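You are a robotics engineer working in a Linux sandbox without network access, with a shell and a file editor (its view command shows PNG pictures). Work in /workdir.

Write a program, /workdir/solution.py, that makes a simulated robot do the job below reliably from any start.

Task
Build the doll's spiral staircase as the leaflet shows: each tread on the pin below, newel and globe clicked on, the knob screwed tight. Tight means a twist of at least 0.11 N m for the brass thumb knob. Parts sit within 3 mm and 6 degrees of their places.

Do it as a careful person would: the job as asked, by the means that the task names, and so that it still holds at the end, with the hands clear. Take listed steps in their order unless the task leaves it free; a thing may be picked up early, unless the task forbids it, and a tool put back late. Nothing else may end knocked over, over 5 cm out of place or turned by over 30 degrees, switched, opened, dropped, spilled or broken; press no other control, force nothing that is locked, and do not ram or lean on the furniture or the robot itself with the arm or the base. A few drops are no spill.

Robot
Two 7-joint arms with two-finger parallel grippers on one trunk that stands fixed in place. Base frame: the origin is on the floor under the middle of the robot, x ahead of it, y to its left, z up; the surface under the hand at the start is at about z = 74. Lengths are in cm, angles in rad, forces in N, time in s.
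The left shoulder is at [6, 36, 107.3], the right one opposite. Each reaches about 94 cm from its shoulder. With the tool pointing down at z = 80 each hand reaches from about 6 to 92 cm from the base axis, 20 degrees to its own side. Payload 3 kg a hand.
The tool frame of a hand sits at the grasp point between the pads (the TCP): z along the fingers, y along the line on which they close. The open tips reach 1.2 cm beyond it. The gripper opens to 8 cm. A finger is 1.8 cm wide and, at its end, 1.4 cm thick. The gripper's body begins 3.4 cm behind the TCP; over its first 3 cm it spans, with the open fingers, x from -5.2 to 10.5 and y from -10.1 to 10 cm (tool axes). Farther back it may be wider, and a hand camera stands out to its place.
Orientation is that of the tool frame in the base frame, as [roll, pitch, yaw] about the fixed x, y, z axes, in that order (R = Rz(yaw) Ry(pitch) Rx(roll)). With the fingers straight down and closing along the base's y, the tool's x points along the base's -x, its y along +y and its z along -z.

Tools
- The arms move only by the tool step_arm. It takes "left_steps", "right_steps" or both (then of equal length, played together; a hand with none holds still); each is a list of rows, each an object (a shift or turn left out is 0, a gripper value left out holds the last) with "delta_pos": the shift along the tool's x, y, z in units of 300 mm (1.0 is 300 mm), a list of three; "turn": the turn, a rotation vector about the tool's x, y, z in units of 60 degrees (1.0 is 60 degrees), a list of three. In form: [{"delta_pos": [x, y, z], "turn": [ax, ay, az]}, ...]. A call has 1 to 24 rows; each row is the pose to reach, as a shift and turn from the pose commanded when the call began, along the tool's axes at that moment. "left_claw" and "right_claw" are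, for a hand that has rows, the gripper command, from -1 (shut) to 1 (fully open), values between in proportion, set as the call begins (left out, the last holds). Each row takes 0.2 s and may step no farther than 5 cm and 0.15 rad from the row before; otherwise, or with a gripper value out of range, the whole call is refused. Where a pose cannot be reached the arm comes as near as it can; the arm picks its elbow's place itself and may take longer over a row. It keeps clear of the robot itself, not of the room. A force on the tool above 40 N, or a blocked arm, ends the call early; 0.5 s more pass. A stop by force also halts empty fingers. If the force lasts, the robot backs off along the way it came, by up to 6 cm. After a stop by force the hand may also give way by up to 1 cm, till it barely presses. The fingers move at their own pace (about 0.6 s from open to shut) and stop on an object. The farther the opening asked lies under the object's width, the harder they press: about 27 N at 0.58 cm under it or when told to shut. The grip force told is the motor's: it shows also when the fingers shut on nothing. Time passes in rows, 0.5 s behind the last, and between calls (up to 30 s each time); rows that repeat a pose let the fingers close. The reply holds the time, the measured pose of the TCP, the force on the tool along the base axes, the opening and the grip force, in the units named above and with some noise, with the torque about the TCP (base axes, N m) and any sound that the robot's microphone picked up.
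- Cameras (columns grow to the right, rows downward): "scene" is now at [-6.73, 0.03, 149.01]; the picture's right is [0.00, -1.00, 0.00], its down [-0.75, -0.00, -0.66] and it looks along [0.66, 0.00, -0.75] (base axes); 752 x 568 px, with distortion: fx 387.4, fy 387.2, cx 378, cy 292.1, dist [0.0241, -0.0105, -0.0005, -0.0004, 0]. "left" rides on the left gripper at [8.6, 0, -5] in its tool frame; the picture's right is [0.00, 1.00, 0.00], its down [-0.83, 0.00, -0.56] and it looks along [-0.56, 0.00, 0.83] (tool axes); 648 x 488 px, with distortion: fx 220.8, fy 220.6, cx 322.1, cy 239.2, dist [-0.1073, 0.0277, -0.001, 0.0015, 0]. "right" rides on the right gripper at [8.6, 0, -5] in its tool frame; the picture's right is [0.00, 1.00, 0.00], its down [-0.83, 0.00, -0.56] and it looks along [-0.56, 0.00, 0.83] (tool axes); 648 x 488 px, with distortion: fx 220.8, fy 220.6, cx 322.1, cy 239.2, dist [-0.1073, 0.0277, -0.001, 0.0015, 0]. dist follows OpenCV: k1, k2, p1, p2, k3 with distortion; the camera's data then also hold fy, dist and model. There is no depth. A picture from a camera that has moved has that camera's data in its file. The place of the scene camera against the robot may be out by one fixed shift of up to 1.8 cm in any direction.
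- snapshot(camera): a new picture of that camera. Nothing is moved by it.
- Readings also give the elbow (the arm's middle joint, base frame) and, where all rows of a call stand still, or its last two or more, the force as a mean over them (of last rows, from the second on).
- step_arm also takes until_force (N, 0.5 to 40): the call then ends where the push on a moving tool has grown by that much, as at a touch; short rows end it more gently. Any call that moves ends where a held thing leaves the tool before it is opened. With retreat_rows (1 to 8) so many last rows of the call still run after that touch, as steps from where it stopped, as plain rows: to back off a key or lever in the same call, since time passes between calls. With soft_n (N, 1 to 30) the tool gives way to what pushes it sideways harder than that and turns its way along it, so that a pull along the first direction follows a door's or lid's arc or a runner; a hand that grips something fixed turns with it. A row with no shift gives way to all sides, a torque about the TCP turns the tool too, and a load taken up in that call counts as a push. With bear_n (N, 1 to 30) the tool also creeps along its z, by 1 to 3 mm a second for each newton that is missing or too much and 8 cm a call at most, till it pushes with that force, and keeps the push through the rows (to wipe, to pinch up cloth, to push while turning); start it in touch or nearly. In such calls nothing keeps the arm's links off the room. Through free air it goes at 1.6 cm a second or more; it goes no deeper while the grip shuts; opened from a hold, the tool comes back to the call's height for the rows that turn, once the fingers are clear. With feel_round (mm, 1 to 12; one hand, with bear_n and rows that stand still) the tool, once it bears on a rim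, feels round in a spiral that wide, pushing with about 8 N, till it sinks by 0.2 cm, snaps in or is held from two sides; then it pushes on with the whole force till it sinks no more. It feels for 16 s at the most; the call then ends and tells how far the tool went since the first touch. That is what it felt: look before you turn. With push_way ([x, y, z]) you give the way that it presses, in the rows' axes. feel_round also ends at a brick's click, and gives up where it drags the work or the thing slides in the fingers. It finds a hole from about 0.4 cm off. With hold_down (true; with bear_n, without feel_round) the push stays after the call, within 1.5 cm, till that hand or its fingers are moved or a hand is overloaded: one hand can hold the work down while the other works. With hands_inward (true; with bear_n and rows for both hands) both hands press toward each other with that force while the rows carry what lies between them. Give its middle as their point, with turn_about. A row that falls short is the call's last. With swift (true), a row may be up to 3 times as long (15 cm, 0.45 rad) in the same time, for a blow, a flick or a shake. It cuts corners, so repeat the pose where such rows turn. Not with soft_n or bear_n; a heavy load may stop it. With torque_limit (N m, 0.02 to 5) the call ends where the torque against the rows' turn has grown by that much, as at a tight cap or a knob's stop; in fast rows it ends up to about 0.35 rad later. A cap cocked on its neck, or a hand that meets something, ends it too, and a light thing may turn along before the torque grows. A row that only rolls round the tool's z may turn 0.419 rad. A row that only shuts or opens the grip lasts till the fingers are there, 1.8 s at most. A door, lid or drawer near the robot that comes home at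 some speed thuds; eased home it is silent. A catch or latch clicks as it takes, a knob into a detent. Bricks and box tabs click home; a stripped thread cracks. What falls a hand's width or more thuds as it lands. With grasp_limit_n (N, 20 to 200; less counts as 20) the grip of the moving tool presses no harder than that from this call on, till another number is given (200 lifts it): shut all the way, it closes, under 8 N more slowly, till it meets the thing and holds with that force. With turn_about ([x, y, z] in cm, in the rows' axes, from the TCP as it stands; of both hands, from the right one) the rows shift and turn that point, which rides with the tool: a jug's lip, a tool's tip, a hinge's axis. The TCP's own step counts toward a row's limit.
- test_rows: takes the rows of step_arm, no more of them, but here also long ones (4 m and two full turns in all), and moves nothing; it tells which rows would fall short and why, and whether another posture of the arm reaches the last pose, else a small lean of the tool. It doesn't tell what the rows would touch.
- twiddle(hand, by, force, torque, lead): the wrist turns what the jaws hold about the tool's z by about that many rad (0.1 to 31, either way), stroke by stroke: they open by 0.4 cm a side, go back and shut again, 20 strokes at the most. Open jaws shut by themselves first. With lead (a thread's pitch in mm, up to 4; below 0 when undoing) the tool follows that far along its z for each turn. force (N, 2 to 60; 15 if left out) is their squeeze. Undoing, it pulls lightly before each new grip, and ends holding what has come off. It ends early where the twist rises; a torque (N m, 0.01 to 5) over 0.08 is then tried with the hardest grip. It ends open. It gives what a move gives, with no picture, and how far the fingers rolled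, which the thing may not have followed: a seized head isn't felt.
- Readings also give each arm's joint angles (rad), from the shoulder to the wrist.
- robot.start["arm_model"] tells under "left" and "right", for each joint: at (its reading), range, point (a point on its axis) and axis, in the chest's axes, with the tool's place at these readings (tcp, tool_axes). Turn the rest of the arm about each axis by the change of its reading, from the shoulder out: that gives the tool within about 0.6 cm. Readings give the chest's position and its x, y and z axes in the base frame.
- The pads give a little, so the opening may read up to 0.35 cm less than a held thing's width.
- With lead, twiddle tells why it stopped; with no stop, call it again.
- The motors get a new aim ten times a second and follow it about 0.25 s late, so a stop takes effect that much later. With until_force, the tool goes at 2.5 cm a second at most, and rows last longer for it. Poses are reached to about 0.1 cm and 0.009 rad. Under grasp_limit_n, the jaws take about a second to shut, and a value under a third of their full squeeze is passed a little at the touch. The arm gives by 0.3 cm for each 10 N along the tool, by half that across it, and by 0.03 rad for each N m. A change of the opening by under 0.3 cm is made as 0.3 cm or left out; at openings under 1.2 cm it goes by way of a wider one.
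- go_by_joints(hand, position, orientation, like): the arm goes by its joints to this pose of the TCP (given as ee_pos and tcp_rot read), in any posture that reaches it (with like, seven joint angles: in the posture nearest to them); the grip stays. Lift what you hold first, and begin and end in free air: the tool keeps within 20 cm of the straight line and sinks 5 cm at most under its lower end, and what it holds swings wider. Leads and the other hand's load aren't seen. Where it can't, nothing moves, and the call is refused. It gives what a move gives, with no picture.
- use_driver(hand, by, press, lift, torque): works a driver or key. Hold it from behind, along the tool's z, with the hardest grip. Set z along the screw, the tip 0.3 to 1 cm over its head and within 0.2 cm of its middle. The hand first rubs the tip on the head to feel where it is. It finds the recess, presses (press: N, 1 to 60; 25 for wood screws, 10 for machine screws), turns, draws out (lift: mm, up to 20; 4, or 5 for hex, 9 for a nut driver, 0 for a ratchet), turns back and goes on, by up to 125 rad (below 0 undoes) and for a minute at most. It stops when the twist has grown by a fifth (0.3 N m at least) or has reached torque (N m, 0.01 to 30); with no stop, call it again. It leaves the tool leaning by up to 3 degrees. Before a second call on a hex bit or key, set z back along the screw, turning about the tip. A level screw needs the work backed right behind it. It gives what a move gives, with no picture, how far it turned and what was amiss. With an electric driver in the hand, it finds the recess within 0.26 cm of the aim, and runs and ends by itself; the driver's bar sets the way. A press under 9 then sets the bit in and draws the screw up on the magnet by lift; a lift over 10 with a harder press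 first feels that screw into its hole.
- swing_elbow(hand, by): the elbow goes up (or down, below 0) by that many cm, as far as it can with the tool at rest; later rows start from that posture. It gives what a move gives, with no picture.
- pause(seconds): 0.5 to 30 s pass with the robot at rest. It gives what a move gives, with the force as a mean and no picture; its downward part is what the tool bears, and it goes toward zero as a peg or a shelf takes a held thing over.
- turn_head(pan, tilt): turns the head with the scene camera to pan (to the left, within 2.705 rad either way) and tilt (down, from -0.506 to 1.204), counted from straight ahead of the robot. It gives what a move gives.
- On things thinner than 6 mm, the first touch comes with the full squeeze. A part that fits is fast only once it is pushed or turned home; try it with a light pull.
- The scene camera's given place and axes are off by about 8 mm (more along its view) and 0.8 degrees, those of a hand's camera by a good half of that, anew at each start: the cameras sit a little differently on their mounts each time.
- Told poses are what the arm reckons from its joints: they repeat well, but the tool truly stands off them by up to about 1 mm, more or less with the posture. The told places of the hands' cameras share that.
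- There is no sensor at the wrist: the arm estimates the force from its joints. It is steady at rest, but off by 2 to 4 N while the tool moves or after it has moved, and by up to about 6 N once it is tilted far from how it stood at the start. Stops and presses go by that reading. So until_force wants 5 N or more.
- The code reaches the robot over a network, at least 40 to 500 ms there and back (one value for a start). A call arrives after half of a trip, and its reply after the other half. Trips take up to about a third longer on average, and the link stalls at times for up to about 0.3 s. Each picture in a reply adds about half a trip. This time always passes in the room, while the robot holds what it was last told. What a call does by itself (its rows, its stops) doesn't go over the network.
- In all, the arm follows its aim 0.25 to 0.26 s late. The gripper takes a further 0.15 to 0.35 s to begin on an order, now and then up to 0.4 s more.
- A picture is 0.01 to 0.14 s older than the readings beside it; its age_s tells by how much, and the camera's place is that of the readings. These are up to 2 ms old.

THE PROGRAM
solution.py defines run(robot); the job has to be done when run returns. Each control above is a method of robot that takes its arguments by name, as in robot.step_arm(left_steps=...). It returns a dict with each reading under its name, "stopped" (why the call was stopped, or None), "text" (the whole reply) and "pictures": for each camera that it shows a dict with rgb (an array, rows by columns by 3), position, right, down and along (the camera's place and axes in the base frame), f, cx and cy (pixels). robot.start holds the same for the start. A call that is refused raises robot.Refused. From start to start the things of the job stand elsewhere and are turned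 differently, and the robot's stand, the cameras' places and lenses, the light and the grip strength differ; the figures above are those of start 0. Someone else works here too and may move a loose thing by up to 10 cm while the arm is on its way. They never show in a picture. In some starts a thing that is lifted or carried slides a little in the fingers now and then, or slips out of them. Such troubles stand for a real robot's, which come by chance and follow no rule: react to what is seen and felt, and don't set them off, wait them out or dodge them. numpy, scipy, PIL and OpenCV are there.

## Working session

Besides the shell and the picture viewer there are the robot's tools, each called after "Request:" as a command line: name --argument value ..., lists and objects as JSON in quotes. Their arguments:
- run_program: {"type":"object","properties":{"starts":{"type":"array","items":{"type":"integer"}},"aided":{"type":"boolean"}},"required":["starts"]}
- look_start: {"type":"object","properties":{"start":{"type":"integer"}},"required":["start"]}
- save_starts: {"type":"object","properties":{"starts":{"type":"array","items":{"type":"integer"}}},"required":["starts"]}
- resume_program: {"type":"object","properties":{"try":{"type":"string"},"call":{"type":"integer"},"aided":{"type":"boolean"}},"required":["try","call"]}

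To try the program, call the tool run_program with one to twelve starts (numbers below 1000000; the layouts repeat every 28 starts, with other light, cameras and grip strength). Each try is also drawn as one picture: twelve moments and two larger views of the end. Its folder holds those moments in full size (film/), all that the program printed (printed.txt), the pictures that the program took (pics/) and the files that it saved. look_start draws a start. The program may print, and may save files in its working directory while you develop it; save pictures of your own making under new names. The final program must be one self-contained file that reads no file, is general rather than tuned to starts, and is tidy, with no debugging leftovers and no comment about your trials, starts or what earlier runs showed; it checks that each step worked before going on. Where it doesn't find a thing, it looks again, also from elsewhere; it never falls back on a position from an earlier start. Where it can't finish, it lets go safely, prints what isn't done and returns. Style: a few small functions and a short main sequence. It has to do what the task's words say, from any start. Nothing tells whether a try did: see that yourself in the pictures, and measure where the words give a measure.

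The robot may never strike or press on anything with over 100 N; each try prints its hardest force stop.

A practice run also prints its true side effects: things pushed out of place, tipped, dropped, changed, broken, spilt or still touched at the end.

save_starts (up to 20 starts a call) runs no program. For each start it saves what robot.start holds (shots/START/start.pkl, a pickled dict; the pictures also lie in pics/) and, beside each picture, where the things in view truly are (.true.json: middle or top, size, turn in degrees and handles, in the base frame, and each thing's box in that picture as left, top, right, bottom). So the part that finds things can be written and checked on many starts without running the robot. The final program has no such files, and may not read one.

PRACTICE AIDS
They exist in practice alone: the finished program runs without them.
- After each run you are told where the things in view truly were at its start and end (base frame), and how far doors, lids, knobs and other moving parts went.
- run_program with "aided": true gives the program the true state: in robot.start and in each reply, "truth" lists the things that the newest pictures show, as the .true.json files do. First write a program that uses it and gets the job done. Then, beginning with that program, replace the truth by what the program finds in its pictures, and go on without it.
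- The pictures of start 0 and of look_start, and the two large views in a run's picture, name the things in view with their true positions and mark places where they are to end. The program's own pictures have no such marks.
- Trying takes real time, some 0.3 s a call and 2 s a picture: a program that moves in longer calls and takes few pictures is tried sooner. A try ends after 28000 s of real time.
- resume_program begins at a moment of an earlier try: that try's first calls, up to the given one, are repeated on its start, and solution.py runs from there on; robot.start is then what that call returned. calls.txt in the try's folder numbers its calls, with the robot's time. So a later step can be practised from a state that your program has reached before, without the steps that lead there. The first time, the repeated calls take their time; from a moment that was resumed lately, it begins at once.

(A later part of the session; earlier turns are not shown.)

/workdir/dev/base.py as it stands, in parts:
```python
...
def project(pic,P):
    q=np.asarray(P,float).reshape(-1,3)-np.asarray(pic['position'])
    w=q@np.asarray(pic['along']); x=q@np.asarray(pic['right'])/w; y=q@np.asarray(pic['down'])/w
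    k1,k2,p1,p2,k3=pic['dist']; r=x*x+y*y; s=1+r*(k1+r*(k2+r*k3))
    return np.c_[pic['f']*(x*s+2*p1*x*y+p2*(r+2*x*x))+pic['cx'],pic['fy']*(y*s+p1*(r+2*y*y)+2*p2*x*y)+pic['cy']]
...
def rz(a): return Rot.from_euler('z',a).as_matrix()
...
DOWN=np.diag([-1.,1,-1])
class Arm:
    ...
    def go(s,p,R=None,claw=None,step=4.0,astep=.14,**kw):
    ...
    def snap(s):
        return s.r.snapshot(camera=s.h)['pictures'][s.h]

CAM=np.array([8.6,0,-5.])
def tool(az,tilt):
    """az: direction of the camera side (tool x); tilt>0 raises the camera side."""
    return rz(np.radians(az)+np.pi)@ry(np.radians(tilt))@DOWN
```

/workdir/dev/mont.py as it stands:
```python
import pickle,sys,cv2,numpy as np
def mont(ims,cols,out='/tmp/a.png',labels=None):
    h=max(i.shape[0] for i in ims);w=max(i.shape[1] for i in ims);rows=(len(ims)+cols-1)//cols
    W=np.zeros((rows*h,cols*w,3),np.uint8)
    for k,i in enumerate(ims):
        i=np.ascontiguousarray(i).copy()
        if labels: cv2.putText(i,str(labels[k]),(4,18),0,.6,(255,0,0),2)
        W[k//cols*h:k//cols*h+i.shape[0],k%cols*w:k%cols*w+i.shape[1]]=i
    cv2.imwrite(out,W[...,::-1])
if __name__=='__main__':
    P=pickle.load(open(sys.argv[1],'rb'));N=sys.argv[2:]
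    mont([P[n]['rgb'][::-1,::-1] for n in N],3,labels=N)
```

View /tmp/a.png

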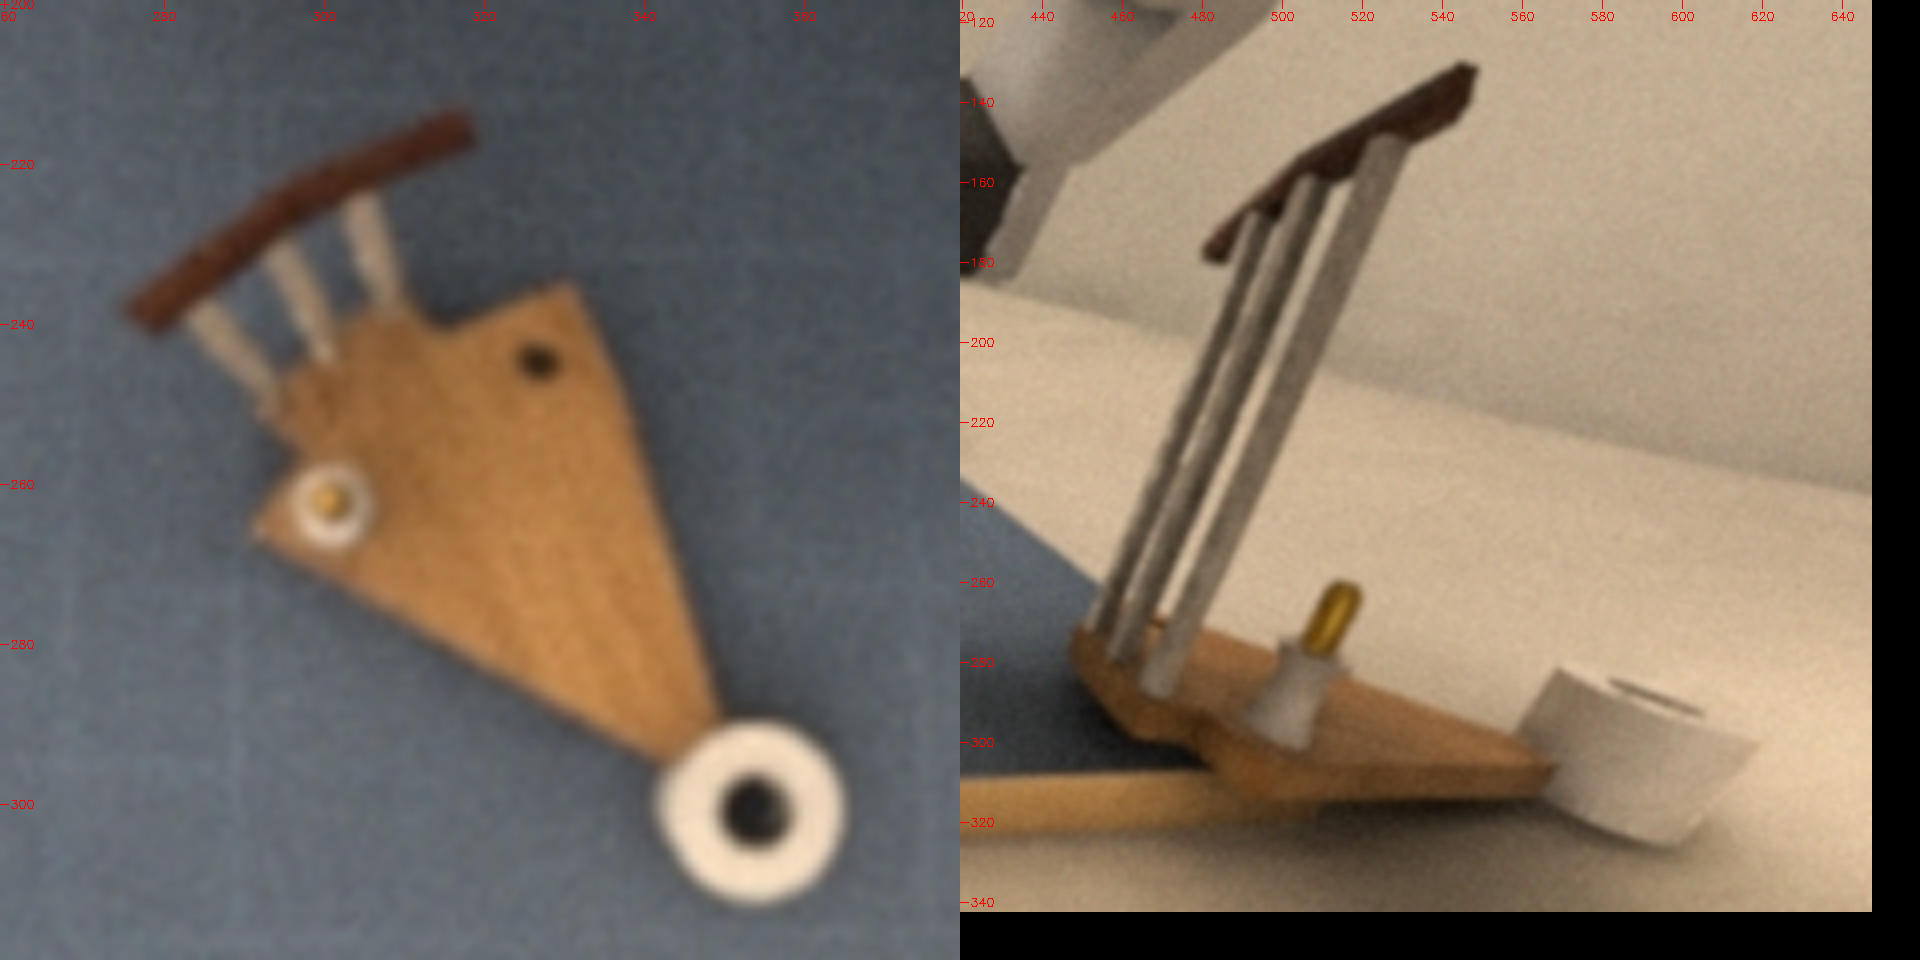

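View /tmp/b.png

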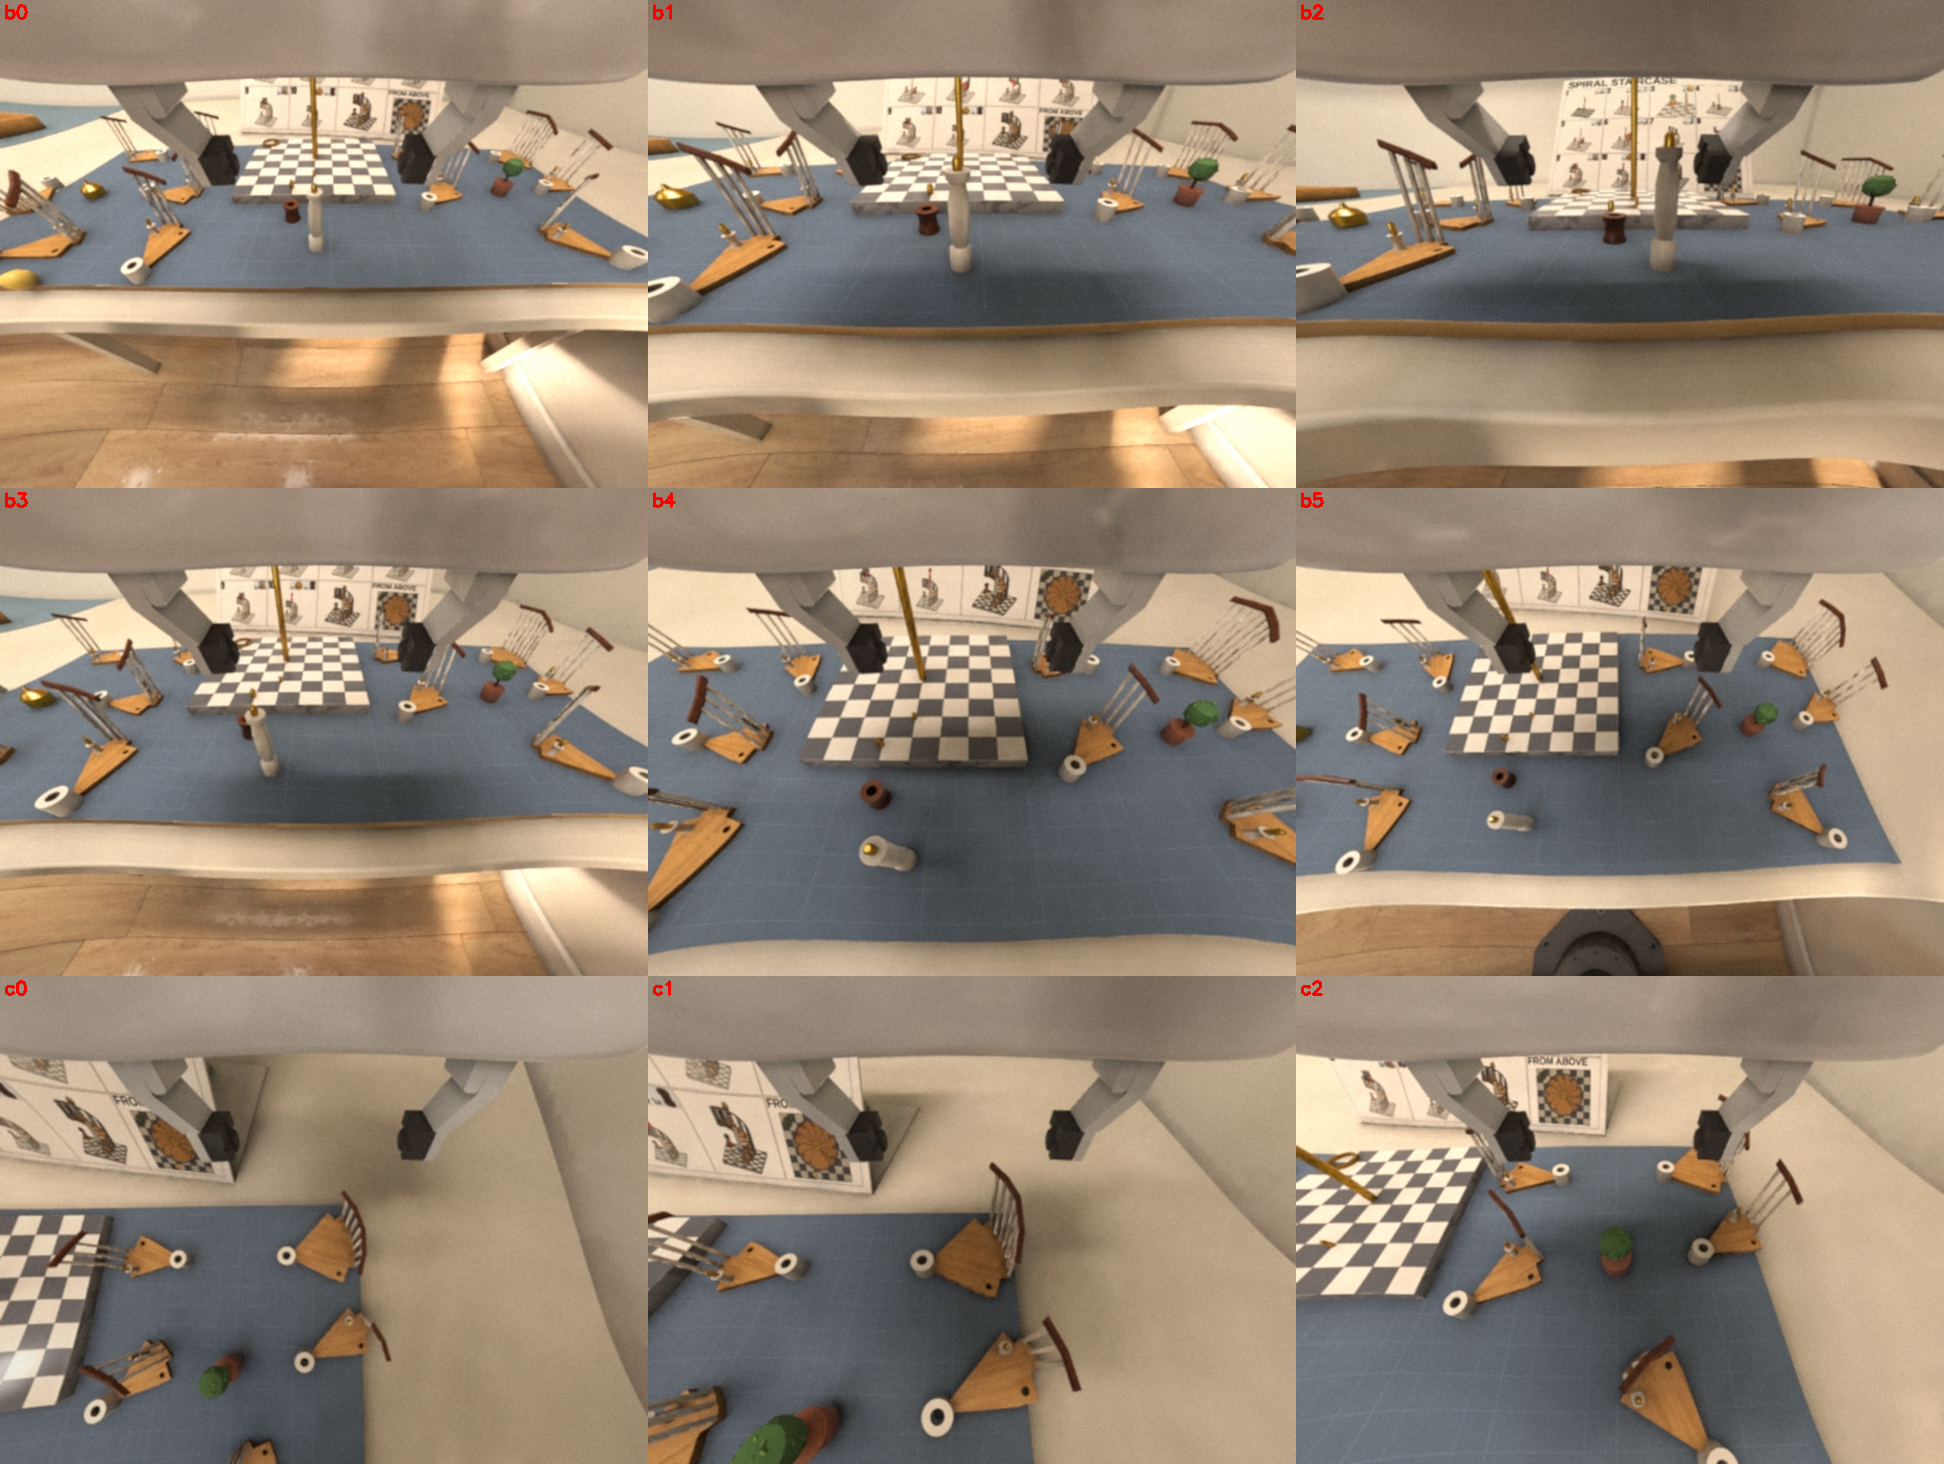

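```bash
cd /workdir/dev; cat > cal0.py <<'EOF'
from base import *
from scipy.optimize import least_squares
def corrected(pic,e):
    A=np.c_[pic['right'],pic['down'],pic['along']]
    u,_,vt=np.linalg.svd(A);A=u@vt
    B=A@Rot.from_rotvec(e[3:6]).as_matrix()
    q=dict(pic);q['position']=np.asarray(pic['position'])+A@e[:3];q['right'],q['down'],q['along']=B.T
    return q
def grid(b):
    i,j=np.mgrid[-3:4,-3:4];return np.c_[i.ravel()*b[4],j.ravel()*b[4],0*i.ravel()]@rz(b[3]).T+b[:3]
def rect(pic,b,res=.05,half=12):
    g=np.arange(-half,half,res);X,Y=np.meshgrid(g,g,indexing='ij')
    P=np.c_[X.ravel(),Y.ravel(),0*X.ravel()]@rz(b[3]).T+b[:3]
    uv=project(pic,P).reshape(len(g),len(g),2).astype(np.float32)
    return cv2.remap(pic['rgb'],uv[...,0],uv[...,1],cv2.INTER_LINEAR)
if __name__=='__main__':
    from mont import mont
    P=pickle.load(open('../runs/005_start0/pics.pkl','rb'))
    b=np.array([64.8,1.4,76,0,2.25])
    N=['a0','b3','b4','b5','c2','d4','d5','b0']
    mont([rect(P[n],b)[::-1,::-1] for n in N],4,labels=N)
EOF
python3 cal0.py
```

```text
(no output)
```

View /tmp/a.png

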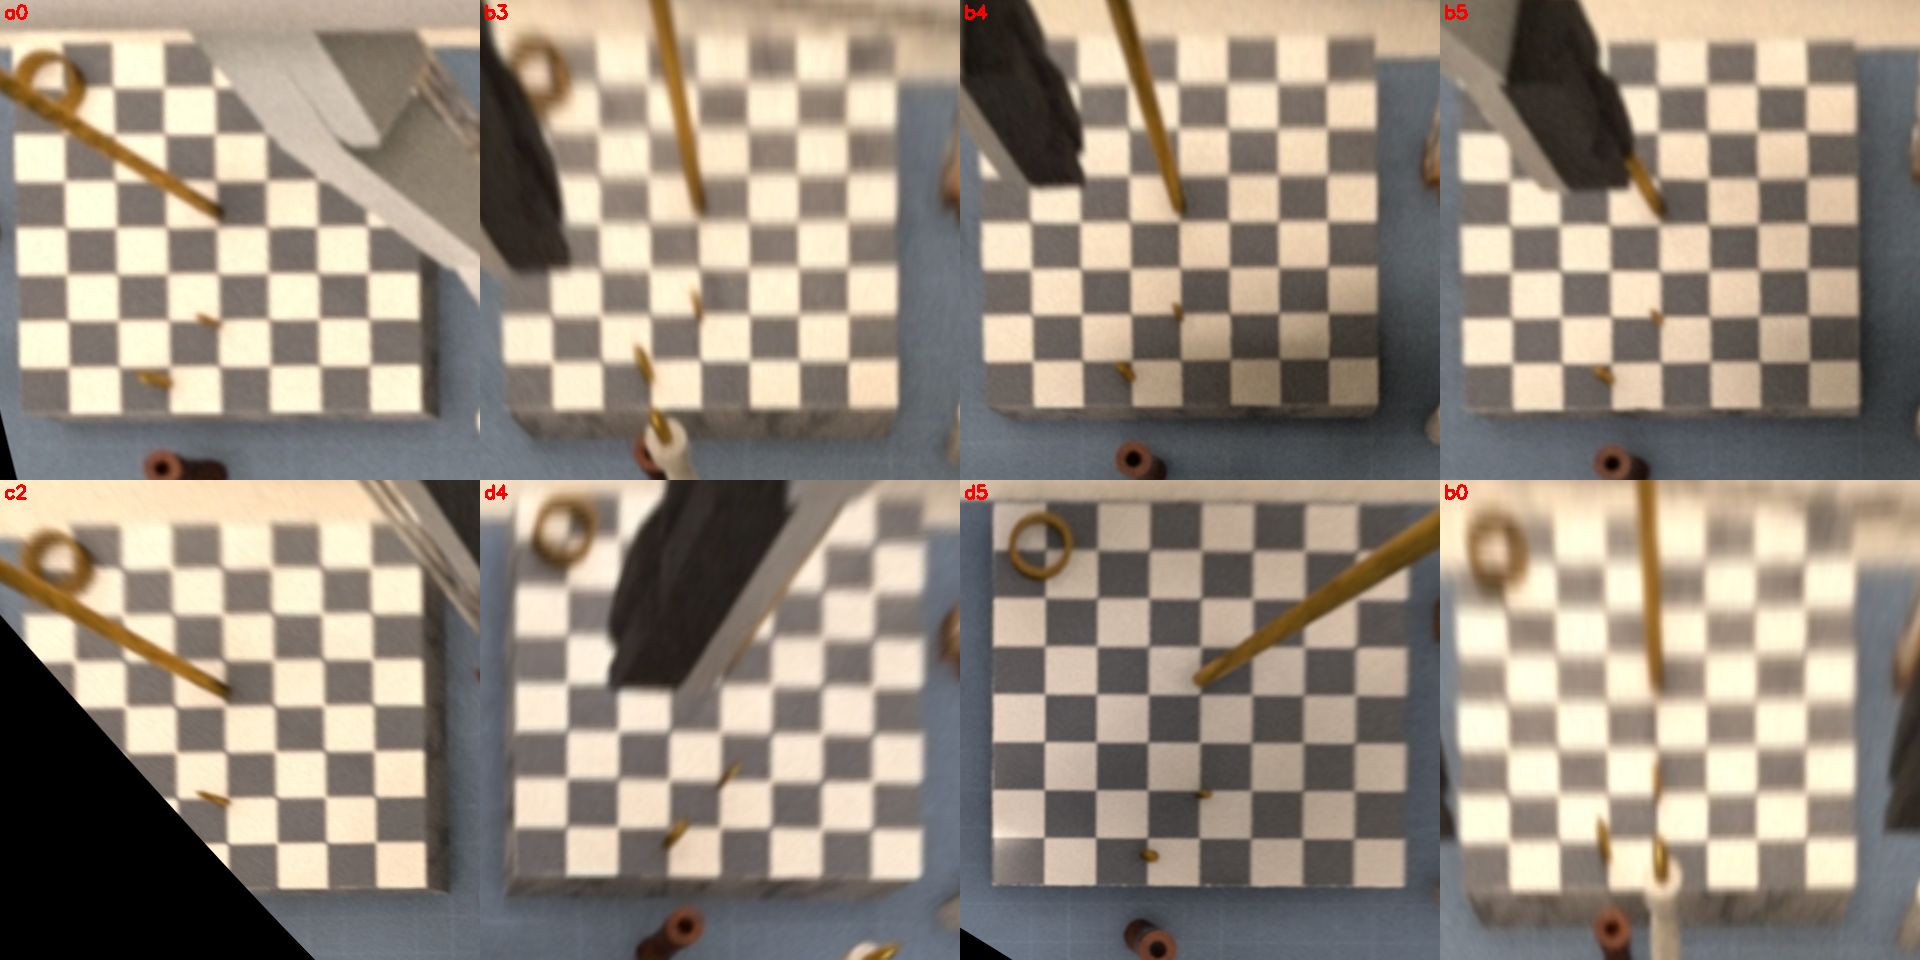

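```bash
cd /workdir; cat dev/base.py > solution.py; cat >> solution.py <<'EOF'
def run(robot):
    r=Arm(robot,'right');l=Arm(robot,'left')
    pics={}
    def view(a,c,az,tilt,name):
        R=tool(az,tilt); a.go(np.array(c)-R@CAM,R); a.go(np.array(c)-R@CAM,R); p=a.snap(); p['tcp']=a.pos;p['rot']=a.rot;p['hand']=a.h;pics[name]=p; print(name,a.pos,p['position'])
    l.go([40,45,110])
    view(r,[54,-6,108],180,25,'r0')
    view(r,[48,0,96],180,5,'r1')
    view(r,[52,-10,96],225,5,'r2')
    view(r,[64,-15,96],270,5,'r3')
    view(r,[72,-12,97],290,5,'r4')
    view(r,[62,-16,110],270,25,'r5')
    view(r,[54,-6,110],180,25,'r6')
    view(r,[58,6,110],110,25,'r7')
    view(r,[54,-6,110],180,25,'r8')
    view(r,[40,1,102],180,-30,'r9')
    r.go([45,-30,110],DOWN)
    view(l,[54,8,108],180,25,'l0')
    view(l,[48,3,96],180,5,'l1')
    view(l,[52,12,96],135,5,'l2')
    view(l,[64,18,96],90,5,'l3')
    view(l,[72,16,92],75,5,'l4')
    view(l,[62,18,110],90,25,'l5')
    view(l,[54,8,110],180,25,'l6')
    view(l,[56,-2,110],240,25,'l7')
    view(l,[54,8,110],180,25,'l8')
    view(l,[40,32,95],180,10,'g0')
    view(l,[38,30,88],180,10,'g1')
    view(l,[33,30,84],180,-10,'g2')
    view(l,[33,30,95],180,-10,'g3')
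    view(l,[52,33,89],180,0,'g4')
    l.go([45,30,110],DOWN)
    r.go([45,-10,108],DOWN)
    view(l,[45,25,114],90,-56,'h0')
    pics['h0'].update(otcp=r.pos,orot=r.rot)
    for k,az in enumerate((225,270)):
        r.go([45,-10,108],tool(az,0)); pics['h%d'%(k+1)]=dict(l.snap(),otcp=r.pos,orot=r.rot)
    r.go([45,-10,112],tool(180,0));
    r.go([45,-5,114],Rot.from_euler('x',np.pi/2).as_matrix()@DOWN); pics['h3']=dict(l.snap(),otcp=r.pos,orot=r.rot)
    r.go([45,-10,112],tool(180,0));
    rep=robot.test_rows(right_steps=[dict(delta_pos=[-1,0,0]),dict(delta_pos=[-2,0,0]),dict(delta_pos=[-1,0,0],turn=[0,0,2.5])]);print(rep)
    pickle.dump(pics,open('pics.pkl','wb'))
EOF
```

```text
(no output)
```

Request:
run_program --starts '[0]'

```text
start 0: the program ran to its end; ended at 93 s after 88 calls; force stops 0; side effects: none; picture: runs/006_start0/film.png
truly, at the start (base frame, cm): stair tread middle [48.5, 18.1, 78.7], turned -17.0 degrees; stair tread middle [62.2, -34.1, 78.7], turned -79.0 degrees; stair tread middle [49.1, 31.5, 78.7], turned -83.0 degrees; stair tread middle [48.8, -27.2, 78.7], turned 23.0 degrees; stair tread middle [59.2, 20.9, 78.7], turned -105.0 degrees; stair tread middle [58.3, -14.0, 78.7], turned -63.0 degrees; stair tread middle [58.6, 40.5, 78.7], turned 178.0 degrees; stair tread middle [44.2, -38.3, 78.5], turned 64.0 degrees; stair tread middle [68.8, 18.2, 78.7], turned 16.0 degrees; stair tread middle [69.3, -14.6, 78.7], turned 71.0 degrees; stair tread middle [70.9, 32.4, 78.7], turned 60.0 degrees; wide landing middle [71.6, -33.2, 78.7], turned -109.0 degrees; wooden collar middle [53.3, 4.2, 75.9], turned -150.0 degrees; tiny bay topiary middle [59.3, -24.0, 77.4], turned -22.0 degrees; brass thumb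 knob middle [59.1, 33.1, 76.2], turned 56.0 degrees; newel post middle [48.8, 1.4, 78.4], turned -90.0 degrees
truly, at the end (base frame, cm): stair tread middle [48.5, 18.1, 78.7], turned -17.0 degrees; stair tread middle [62.2, -34.1, 78.7], turned -79.0 degrees; stair tread middle [49.1, 31.5, 78.7], turned -83.0 degrees; stair tread middle [48.8, -27.2, 78.7], turned 23.0 degrees; stair tread middle [59.2, 20.9, 78.7], turned -105.0 degrees; stair tread middle [58.3, -14.0, 78.7], turned -63.0 degrees; stair tread middle [58.6, 40.5, 78.7], turned 178.0 degrees; stair tread middle [44.2, -38.3, 78.5], turned 64.0 degrees; stair tread middle [68.8, 18.2, 78.7], turned 16.0 degrees; stair tread middle [69.3, -14.6, 78.7], turned 71.0 degrees; stair tread middle [70.9, 32.4, 78.7], turned 60.0 degrees; wide landing middle [71.6, -33.2, 78.7], turned -109.0 degrees; wooden collar middle [53.3, 4.2, 75.9], turned -150.0 degrees; tiny bay topiary middle [59.3, -24.0, 77.4], turned -22.0 degrees; brass thumb knob middle [59.1, 33.1, 76.2], turned 56.0 degrees; newel post middle [48.8, 1.4, 78.4], turned -90.0 degrees
r0 [59.73 -6.04 99.84] [ 54.14  -6.03 108.01]
r1 [5.611e+01 4.000e-02 9.020e+01] [4.806e+01 9.000e-02 9.593e+01]
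r2 [57.7  -4.29 90.3 ] [ 52.04 -10.02  96.03]
r3 [64.   -6.89 90.28] [ 64.01 -15.01  96.01]
r4 [69.26 -4.34 91.2 ] [ 72.03 -12.    96.92]
r5 [ 61.98 -10.25 101.79] [ 62.11 -15.86 110.01]
r6 [ 59.64  -5.93 101.83] [ 54.05  -5.93 110.  ]
r7 [ 59.96   0.69 102.  ] [ 58.05   6.11 110.19]
r8 [ 59.6   -5.99 101.89] [ 53.98  -5.93 110.06]
r9 [ 49.96   1.05 101.94] [ 40.06   1.1  102.  ]
l0 [59.73  7.96 99.8 ] [ 54.14   7.91 108.14]
l1 [56.14  2.95 90.21] [48.07  2.83 96.12]
l2 [57.82  6.24 90.2 ] [52.09 11.85 96.08]
l3 [63.99  9.87 90.31] [63.99 17.92 96.2 ]
l4 [69.91  8.16 86.21] [72.09 15.9  92.1 ]
l5 [ 61.96  12.36 101.93] [ 62.01  17.89 110.24]
l6 [ 59.71   7.98 101.86] [ 54.04   7.84 110.16]
l7 [ 58.86   2.91 101.84] [ 56.03  -2.09 110.17]
l8 [ 59.63   8.01 101.83] [ 54.03   7.89 110.16]
g0 [47.63 31.98 88.54] [40.11 31.79 95.14]
g1 [45.69 29.95 81.55] [38.09 29.81 88.08]
g2 [42.33 30.   80.58] [33.   29.86 84.18]
g3 [42.42 29.88 91.55] [33.15 29.73 95.11]
g4 [60.6  33.06 83.99] [52.02 32.87 89.1 ]
h0 [ 45.03  16.12 118.32] [ 45.08  25.04 114.13]
{'stopped': None, 'text': 'right hand would fall short: row 2, 3 (row 2: the arm is stretched; short by 27.5 cm and 0.0 rad; another posture of the arm reaches the last pose)', 'right hand would fall short': 'row 2, 3 (row 2: the arm is stretched; short by 27.5 cm and 0.0 rad; another posture of the arm reaches the last pose)', 'pictures': {}}
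```

```bash
cd /workdir/dev; python3 mont.py ../runs/006_start0/pics.pkl h0 h1 h2 h3 g0 g1 g2 g4 l4
```

```text
(no output)
```

View /tmp/a.png

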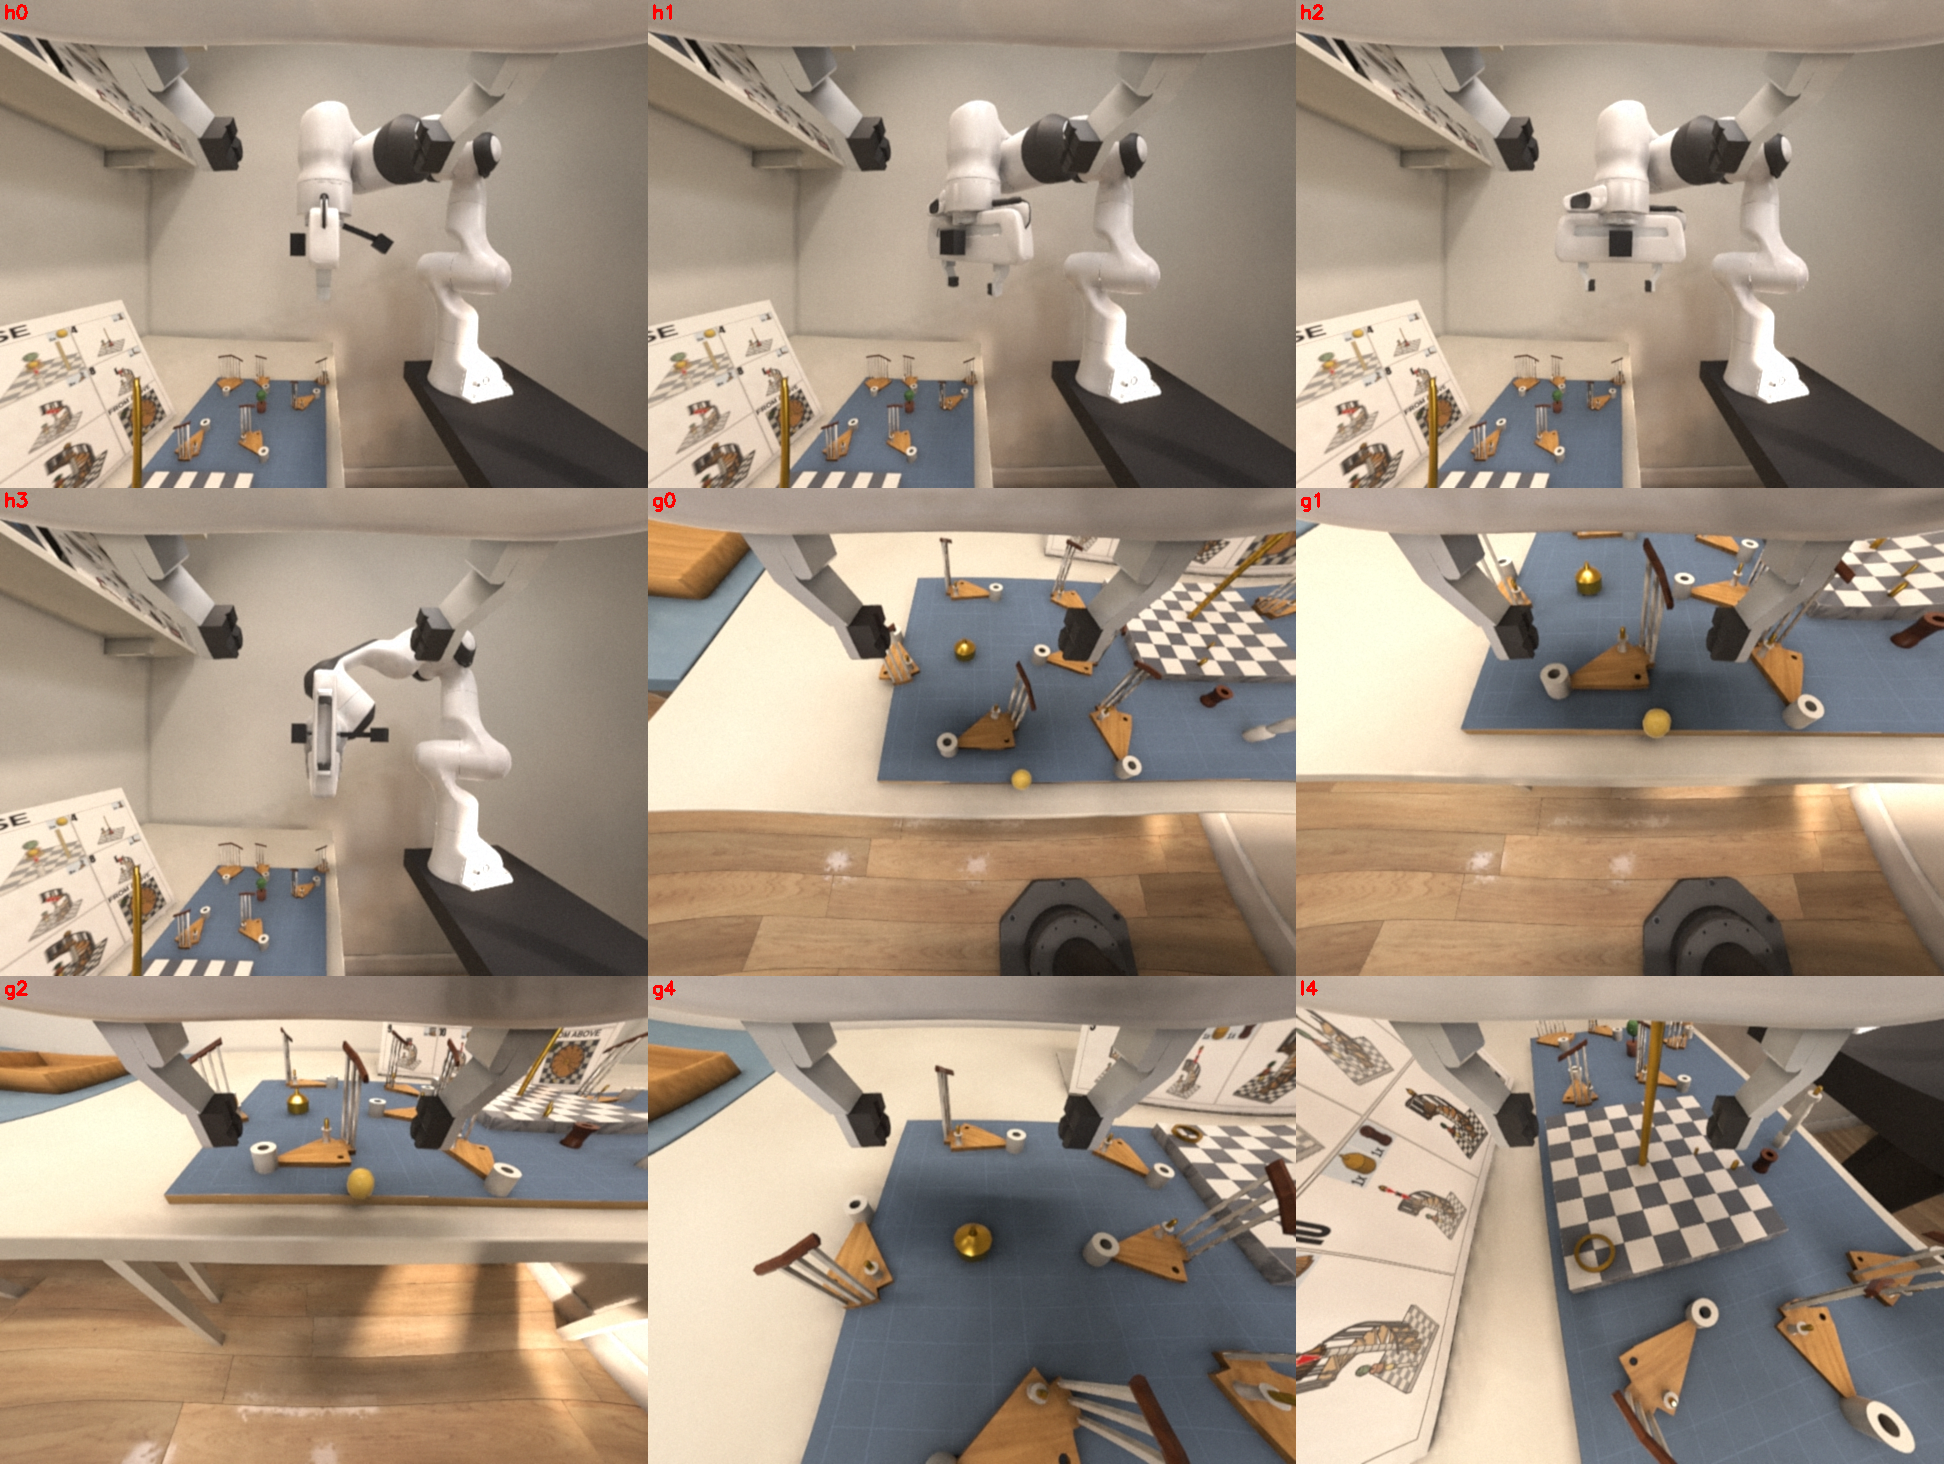

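```bash
cd /workdir/dev; cat > cal1.py <<'EOF'
from cal0 import *
from mont import mont
def grid(b):
    i,j=np.mgrid[-3:4,-3:4];return np.c_[i.ravel()*b[4],j.ravel()*b[5],0*i.ravel()]@rz(b[3]).T+b[:3]
def corners(pic,b,win=14):
    res=.05;half=12
    g=rect(pic,b,res,half).astype(np.float32).mean(2)
    out=[];G=grid(b)
    k=12;s=np.sign(np.arange(-k,k+1));T=np.outer(s,s).astype(np.float32)
    for n,(i,j) in enumerate(np.ndindex(7,7)):
        r=int(round(((i-3)*b[4]+half)/res));c=int(round(((j-3)*b[5]+half)/res))
        w=g[r-k-win:r+k+win+1,c-k-win:c+k+win+1]
        m=cv2.matchTemplate(w,T,cv2.TM_CCOEFF_NORMED)*(1 if (i+j)%2 else -1)
        y,x=np.unravel_index(m.argmax(),m.shape)
        if m.max()<.8:continue
        p=np.array([[[c+x-win,r+y-win]]],np.float32)
        p=cv2.cornerSubPix(g,p,(8,8),(-1,-1),(3,30,.01))[0,0]
        P=np.array([p[1]*res-half,p[0]*res-half,0])@rz(b[3]).T+b[:3]
        out.append((n,project(pic,P)[0]))
    return np.array([o[0] for o in out],int),np.array([o[1] for o in out]).reshape(-1,2)
if __name__=='__main__':
    P=pickle.load(open('../runs/006_start0/pics.pkl','rb'))
    N=[n for n in P if n[0] in 'rl']
    x=np.r_[65.2,2.0,76,0,2.31,2.5,np.zeros(12)]
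    E=lambda x,n:x[6:12] if n[0]=='r' else x[12:18]
    for it in range(3):
        obs={n:corners(corrected(P[n],E(x,n)),x[:6]) for n in N}
        print({n:len(o[0]) for n,o in obs.items()})
        def f(x):
            G=grid(x[:6])
            return np.concatenate([(project(corrected(P[n],E(x,n)),G[o[0]])-o[1]).ravel() for n,o in obs.items() if len(o[0])])
        s=least_squares(f,x,loss='soft_l1',f_scale=.5);x=s.x
        print(np.round(x,4),np.sqrt(np.mean(s.fun**2)))
    G=grid(x[:6])
    for n,o in obs.items():
        r=project(corrected(P[n],E(x,n)),G[o[0]])-o[1]
        # per-picture free pose
        s=least_squares(lambda e:(project(corrected(P[n],e),G[o[0]])-o[1]).ravel(),E(x,n),loss='soft_l1',f_scale=.3)
        print(n,r.mean(0).round(2),r.std(0).round(2),'free',s.fun.std().round(3),(s.x-E(x,n)).round(3))
    np.save('cal_start0.npy',x)
EOF
python3 cal1.py
```

```text
{'r0': 0, 'r1': 0, 'r2': 0, 'r3': 0, 'r4': 0, 'r5': 0, 'r6': 0, 'r7': 0, 'r8': 0, 'r9': 0, 'l0': 0, 'l1': 4, 'l2': 0, 'l3': 0, 'l4': 0, 'l5': 0, 'l6': 0, 'l7': 0, 'l8': 0}
[ 6.69273e+01  1.95480e+00  7.80967e+01  1.77100e-01  3.76360e+00
  2.93820e+00 -0.00000e+00  0.00000e+00  0.00000e+00  0.00000e+00
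  0.00000e+00  0.00000e+00  1.13300e-01 -2.52630e+00  1.02540e+00
 -2.48700e-01  1.52000e-02 -1.01700e-01] 0.009710153406498416Traceback (most recent call last):
  File "/workdir/dev/cal1.py", line 27, in <module>
    obs={n:corners(corrected(P[n],E(x,n)),x[:6]) for n in N}
           ~~~~~~~^^^^^^^^^^^^^^^^^^^^^^^^^^^^^^
  File "/workdir/dev/cal1.py", line 13, in corners
    m=cv2.matchTemplate(w,T,cv2.TM_CCOEFF_NORMED)*(1 if (i+j)%2 else -1)
      ~~~~~~~~~~~~~~~~~^^^^^^^^^^^^^^^^^^^^^^^^^^
cv2.error: OpenCV(4.12.0) /io/opencv/modules/imgproc/src/templmatch.cpp:1179: error: (-215:Assertion failed) _img.size().height <= _templ.size().height && _img.size().width <= _templ.size().width in function 'matchTemplate'
```

```bash
cd /workdir/dev; sed -i 's/(1 if (i+j)%2 else -1)/(-1 if (i+j)%2 else 1)/' cal1.py; python3 cal1.py
```

```text
{'r0': 44, 'r1': 45, 'r2': 46, 'r3': 43, 'r4': 41, 'r5': 40, 'r6': 44, 'r7': 34, 'r8': 44, 'r9': 1, 'l0': 15, 'l1': 0, 'l2': 9, 'l3': 17, 'l4': 23, 'l5': 24, 'l6': 25, 'l7': 46, 'l8': 22}
[ 6.55321e+01  1.96660e+00  7.66095e+01  2.10000e-03  2.29280e+00
  2.47450e+00 -2.46700e-01  4.21900e-01 -6.73900e-01  1.06000e-02
 -7.20000e-03  6.50000e-03 -1.19700e-01 -1.68300e-01  9.90000e-02
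  4.30000e-03  3.60000e-03 -8.50000e-03] 0.3792246246758971
{'r0': 44, 'r1': 45, 'r2': 46, 'r3': 43, 'r4': 41, 'r5': 40, 'r6': 44, 'r7': 47, 'r8': 44, 'r9': 45, 'l0': 47, 'l1': 45, 'l2': 47, 'l3': 47, 'l4': 45, 'l5': 46, 'l6': 48, 'l7': 46, 'l8': 48}
[ 6.55448e+01  1.92120e+00  7.65049e+01  1.60000e-03  2.29550e+00
  2.47710e+00 -3.01800e-01  2.06800e-01 -4.96800e-01  4.80000e-03
 -6.00000e-03  8.00000e-03  1.17000e-02 -1.60900e-01  2.25500e-01
  5.60000e-03 -8.00000e-04 -8.50000e-03] 0.3894754493913412
{'r0': 44, 'r1': 45, 'r2': 46, 'r3': 43, 'r4': 41, 'r5': 40, 'r6': 44, 'r7': 47, 'r8': 44, 'r9': 45, 'l0': 47, 'l1': 45, 'l2': 47, 'l3': 47, 'l4': 45, 'l5': 46, 'l6': 48, 'l7': 46, 'l8': 48}
[ 6.55448e+01  1.92100e+00  7.65066e+01  1.50000e-03  2.29540e+00
  2.47700e+00 -3.00600e-01  2.09100e-01 -4.99100e-01  4.90000e-03
 -6.00000e-03  8.10000e-03  1.21000e-02 -1.58900e-01  2.24100e-01
  5.70000e-03 -8.00000e-04 -8.40000e-03] 0.38833176146220827
r0 [0.06 0.12] [0.21 0.16] free 0.185 [ 0.133 -0.11  -0.002 -0.004 -0.004  0.   ]
r1 [-0.43  0.66] [0.26 0.2 ] free 0.197 [-0.07   0.07  -0.059 -0.     0.    -0.002]
r2 [-0.18  0.05] [0.24 0.16] free 0.141 [ 0.009  0.01  -0.094  0.001 -0.002 -0.002]
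r3 [ 0.18 -0.22] [0.32 0.29] free 0.218 [-0.028 -0.01  -0.146  0.002  0.002 -0.002]
r4 [ 0.85 -0.39] [0.33 0.27] free 0.229 [ 0.036  0.011 -0.148  0.003  0.002 -0.002]
r5 [ 0.04 -0.58] [0.26 0.33] free 0.286 [ 0.165 -0.006 -0.002  0.003 -0.005 -0.003]
r6 [-0.13 -0.04] [0.27 0.16] free 0.204 [ 0.143 -0.112  0.043 -0.003 -0.004 -0.001]
r7 [0.09 0.14] [0.14 0.18] free 0.145 [-0.001  0.145  0.079  0.003  0.001 -0.002]
r8 [-0.07 -0.01] [0.24 0.19] free 0.2 [ 0.166  0.233 -0.049  0.006 -0.005 -0.002]
r9 [-0.   0.1] [0.18 0.19] free 0.176 [-0.122 -0.053  0.04  -0.001  0.003  0.001]
l0 [ 0.18 -0.3 ] [0.3  0.17] free 0.214 [ 0.078 -0.098  0.129 -0.002 -0.002  0.002]
l1 [0.3  0.19] [0.22 0.2 ] free 0.163 [ 0.131 -0.052  0.049 -0.003 -0.003  0.002]
l2 [ 0.5 -0.3] [0.38 0.16] free 0.248 [ 0.102 -0.077  0.028 -0.002 -0.001  0.003]
l3 [-0.08 -0.26] [0.18 0.2 ] free 0.168 [ 0.083  0.013 -0.013  0.002 -0.003  0.001]
l4 [-0.67  0.21] [0.31 0.18] free 0.214 [ 0.068  0.022 -0.054  0.001 -0.006  0.001]
l5 [-0.24 -0.24] [0.3  0.37] free 0.313 [ 0.002  0.1    0.082  0.003 -0.001  0.002]
l6 [0.29 0.2 ] [0.25 0.2 ] free 0.218 [ 0.214 -0.015  0.078 -0.002 -0.005  0.001]
l7 [-0.29  0.38] [0.18 0.13] free 0.138 [ 0.223 -0.013  0.115 -0.002 -0.008  0.001]
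l8 [-0.01  0.1 ] [0.24 0.16] free 0.182 [ 0.011 -0.057  0.108 -0.003 -0.001  0.002]
```

```bash
cd /workdir/dev; cat > meas.py <<'EOF'
from cal0 import *
from mont import mont
X=np.load('/workdir/dev/cal_start0.npy')
def load(run):
    P=pickle.load(open(f'/workdir/runs/{run}/pics.pkl','rb'))
    return P
def C(p,hand): return corrected(p,X[6:12] if hand[0]=='r' else X[12:18])
def ortho(pic,o,u,v,ur,vr,s,tick=1.):
    """image on plane o+a*u+b*v; a to the right, b upward"""
    a=np.arange(ur[0],ur[1],1/s);b=np.arange(vr[1],vr[0],-1/s);A,B=np.meshgrid(a,b)
    uv=project(pic,np.asarray(o)+A.reshape(-1,1)*np.asarray(u,float)+B.reshape(-1,1)*np.asarray(v,float)).reshape(*A.shape,2).astype(np.float32)
    im=cv2.remap(pic['rgb'],uv[...,0],uv[...,1],cv2.INTER_CUBIC)
    ov=im.copy()
    for t in np.arange(np.ceil(ur[0]/tick),ur[1]/tick)*tick:
        x=int(round((t-ur[0])*s));cv2.line(ov,(x,0),(x,len(b)),(0,255,0),1);cv2.putText(im,'%g'%t,(x+2,len(b)-4),0,.4,(255,0,0),1)
    for t in np.arange(np.ceil(vr[0]/tick),vr[1]/tick)*tick:
        y=int(round((vr[1]-t)*s));cv2.line(ov,(0,y),(len(a),y),(0,255,0),1);cv2.putText(im,'%g'%t,(2,y-2),0,.4,(255,0,0),1)
    return cv2.addWeighted(im,.75,ov,.25,0)
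EOF
python3 - <<'EOF'
from meas import *
P=load('006_start0')
ims=[]
p=C(P['h0'],'l');R=P['h0']['orot'];o=P['h0']['otcp']
ims.append(ortho(p,o,R[:,0],-R[:,2],(-12,18),(-3,31),22,2))
p=C(P['h2'],'l');R=P['h2']['orot'];o=P['h2']['otcp']
ims.append(ortho(p,o,R[:,1],-R[:,2],(-15,15),(-3,31),22,2))
p=C(P['h3'],'l');R=P['h3']['orot'];o=P['h3']['otcp']
ims.append(ortho(p,o-4*R[:,2],R[:,0],R[:,1],(-12,14),(-15,15),22,2))
mont(ims,3)
EOF
```

```text
(no output)
```

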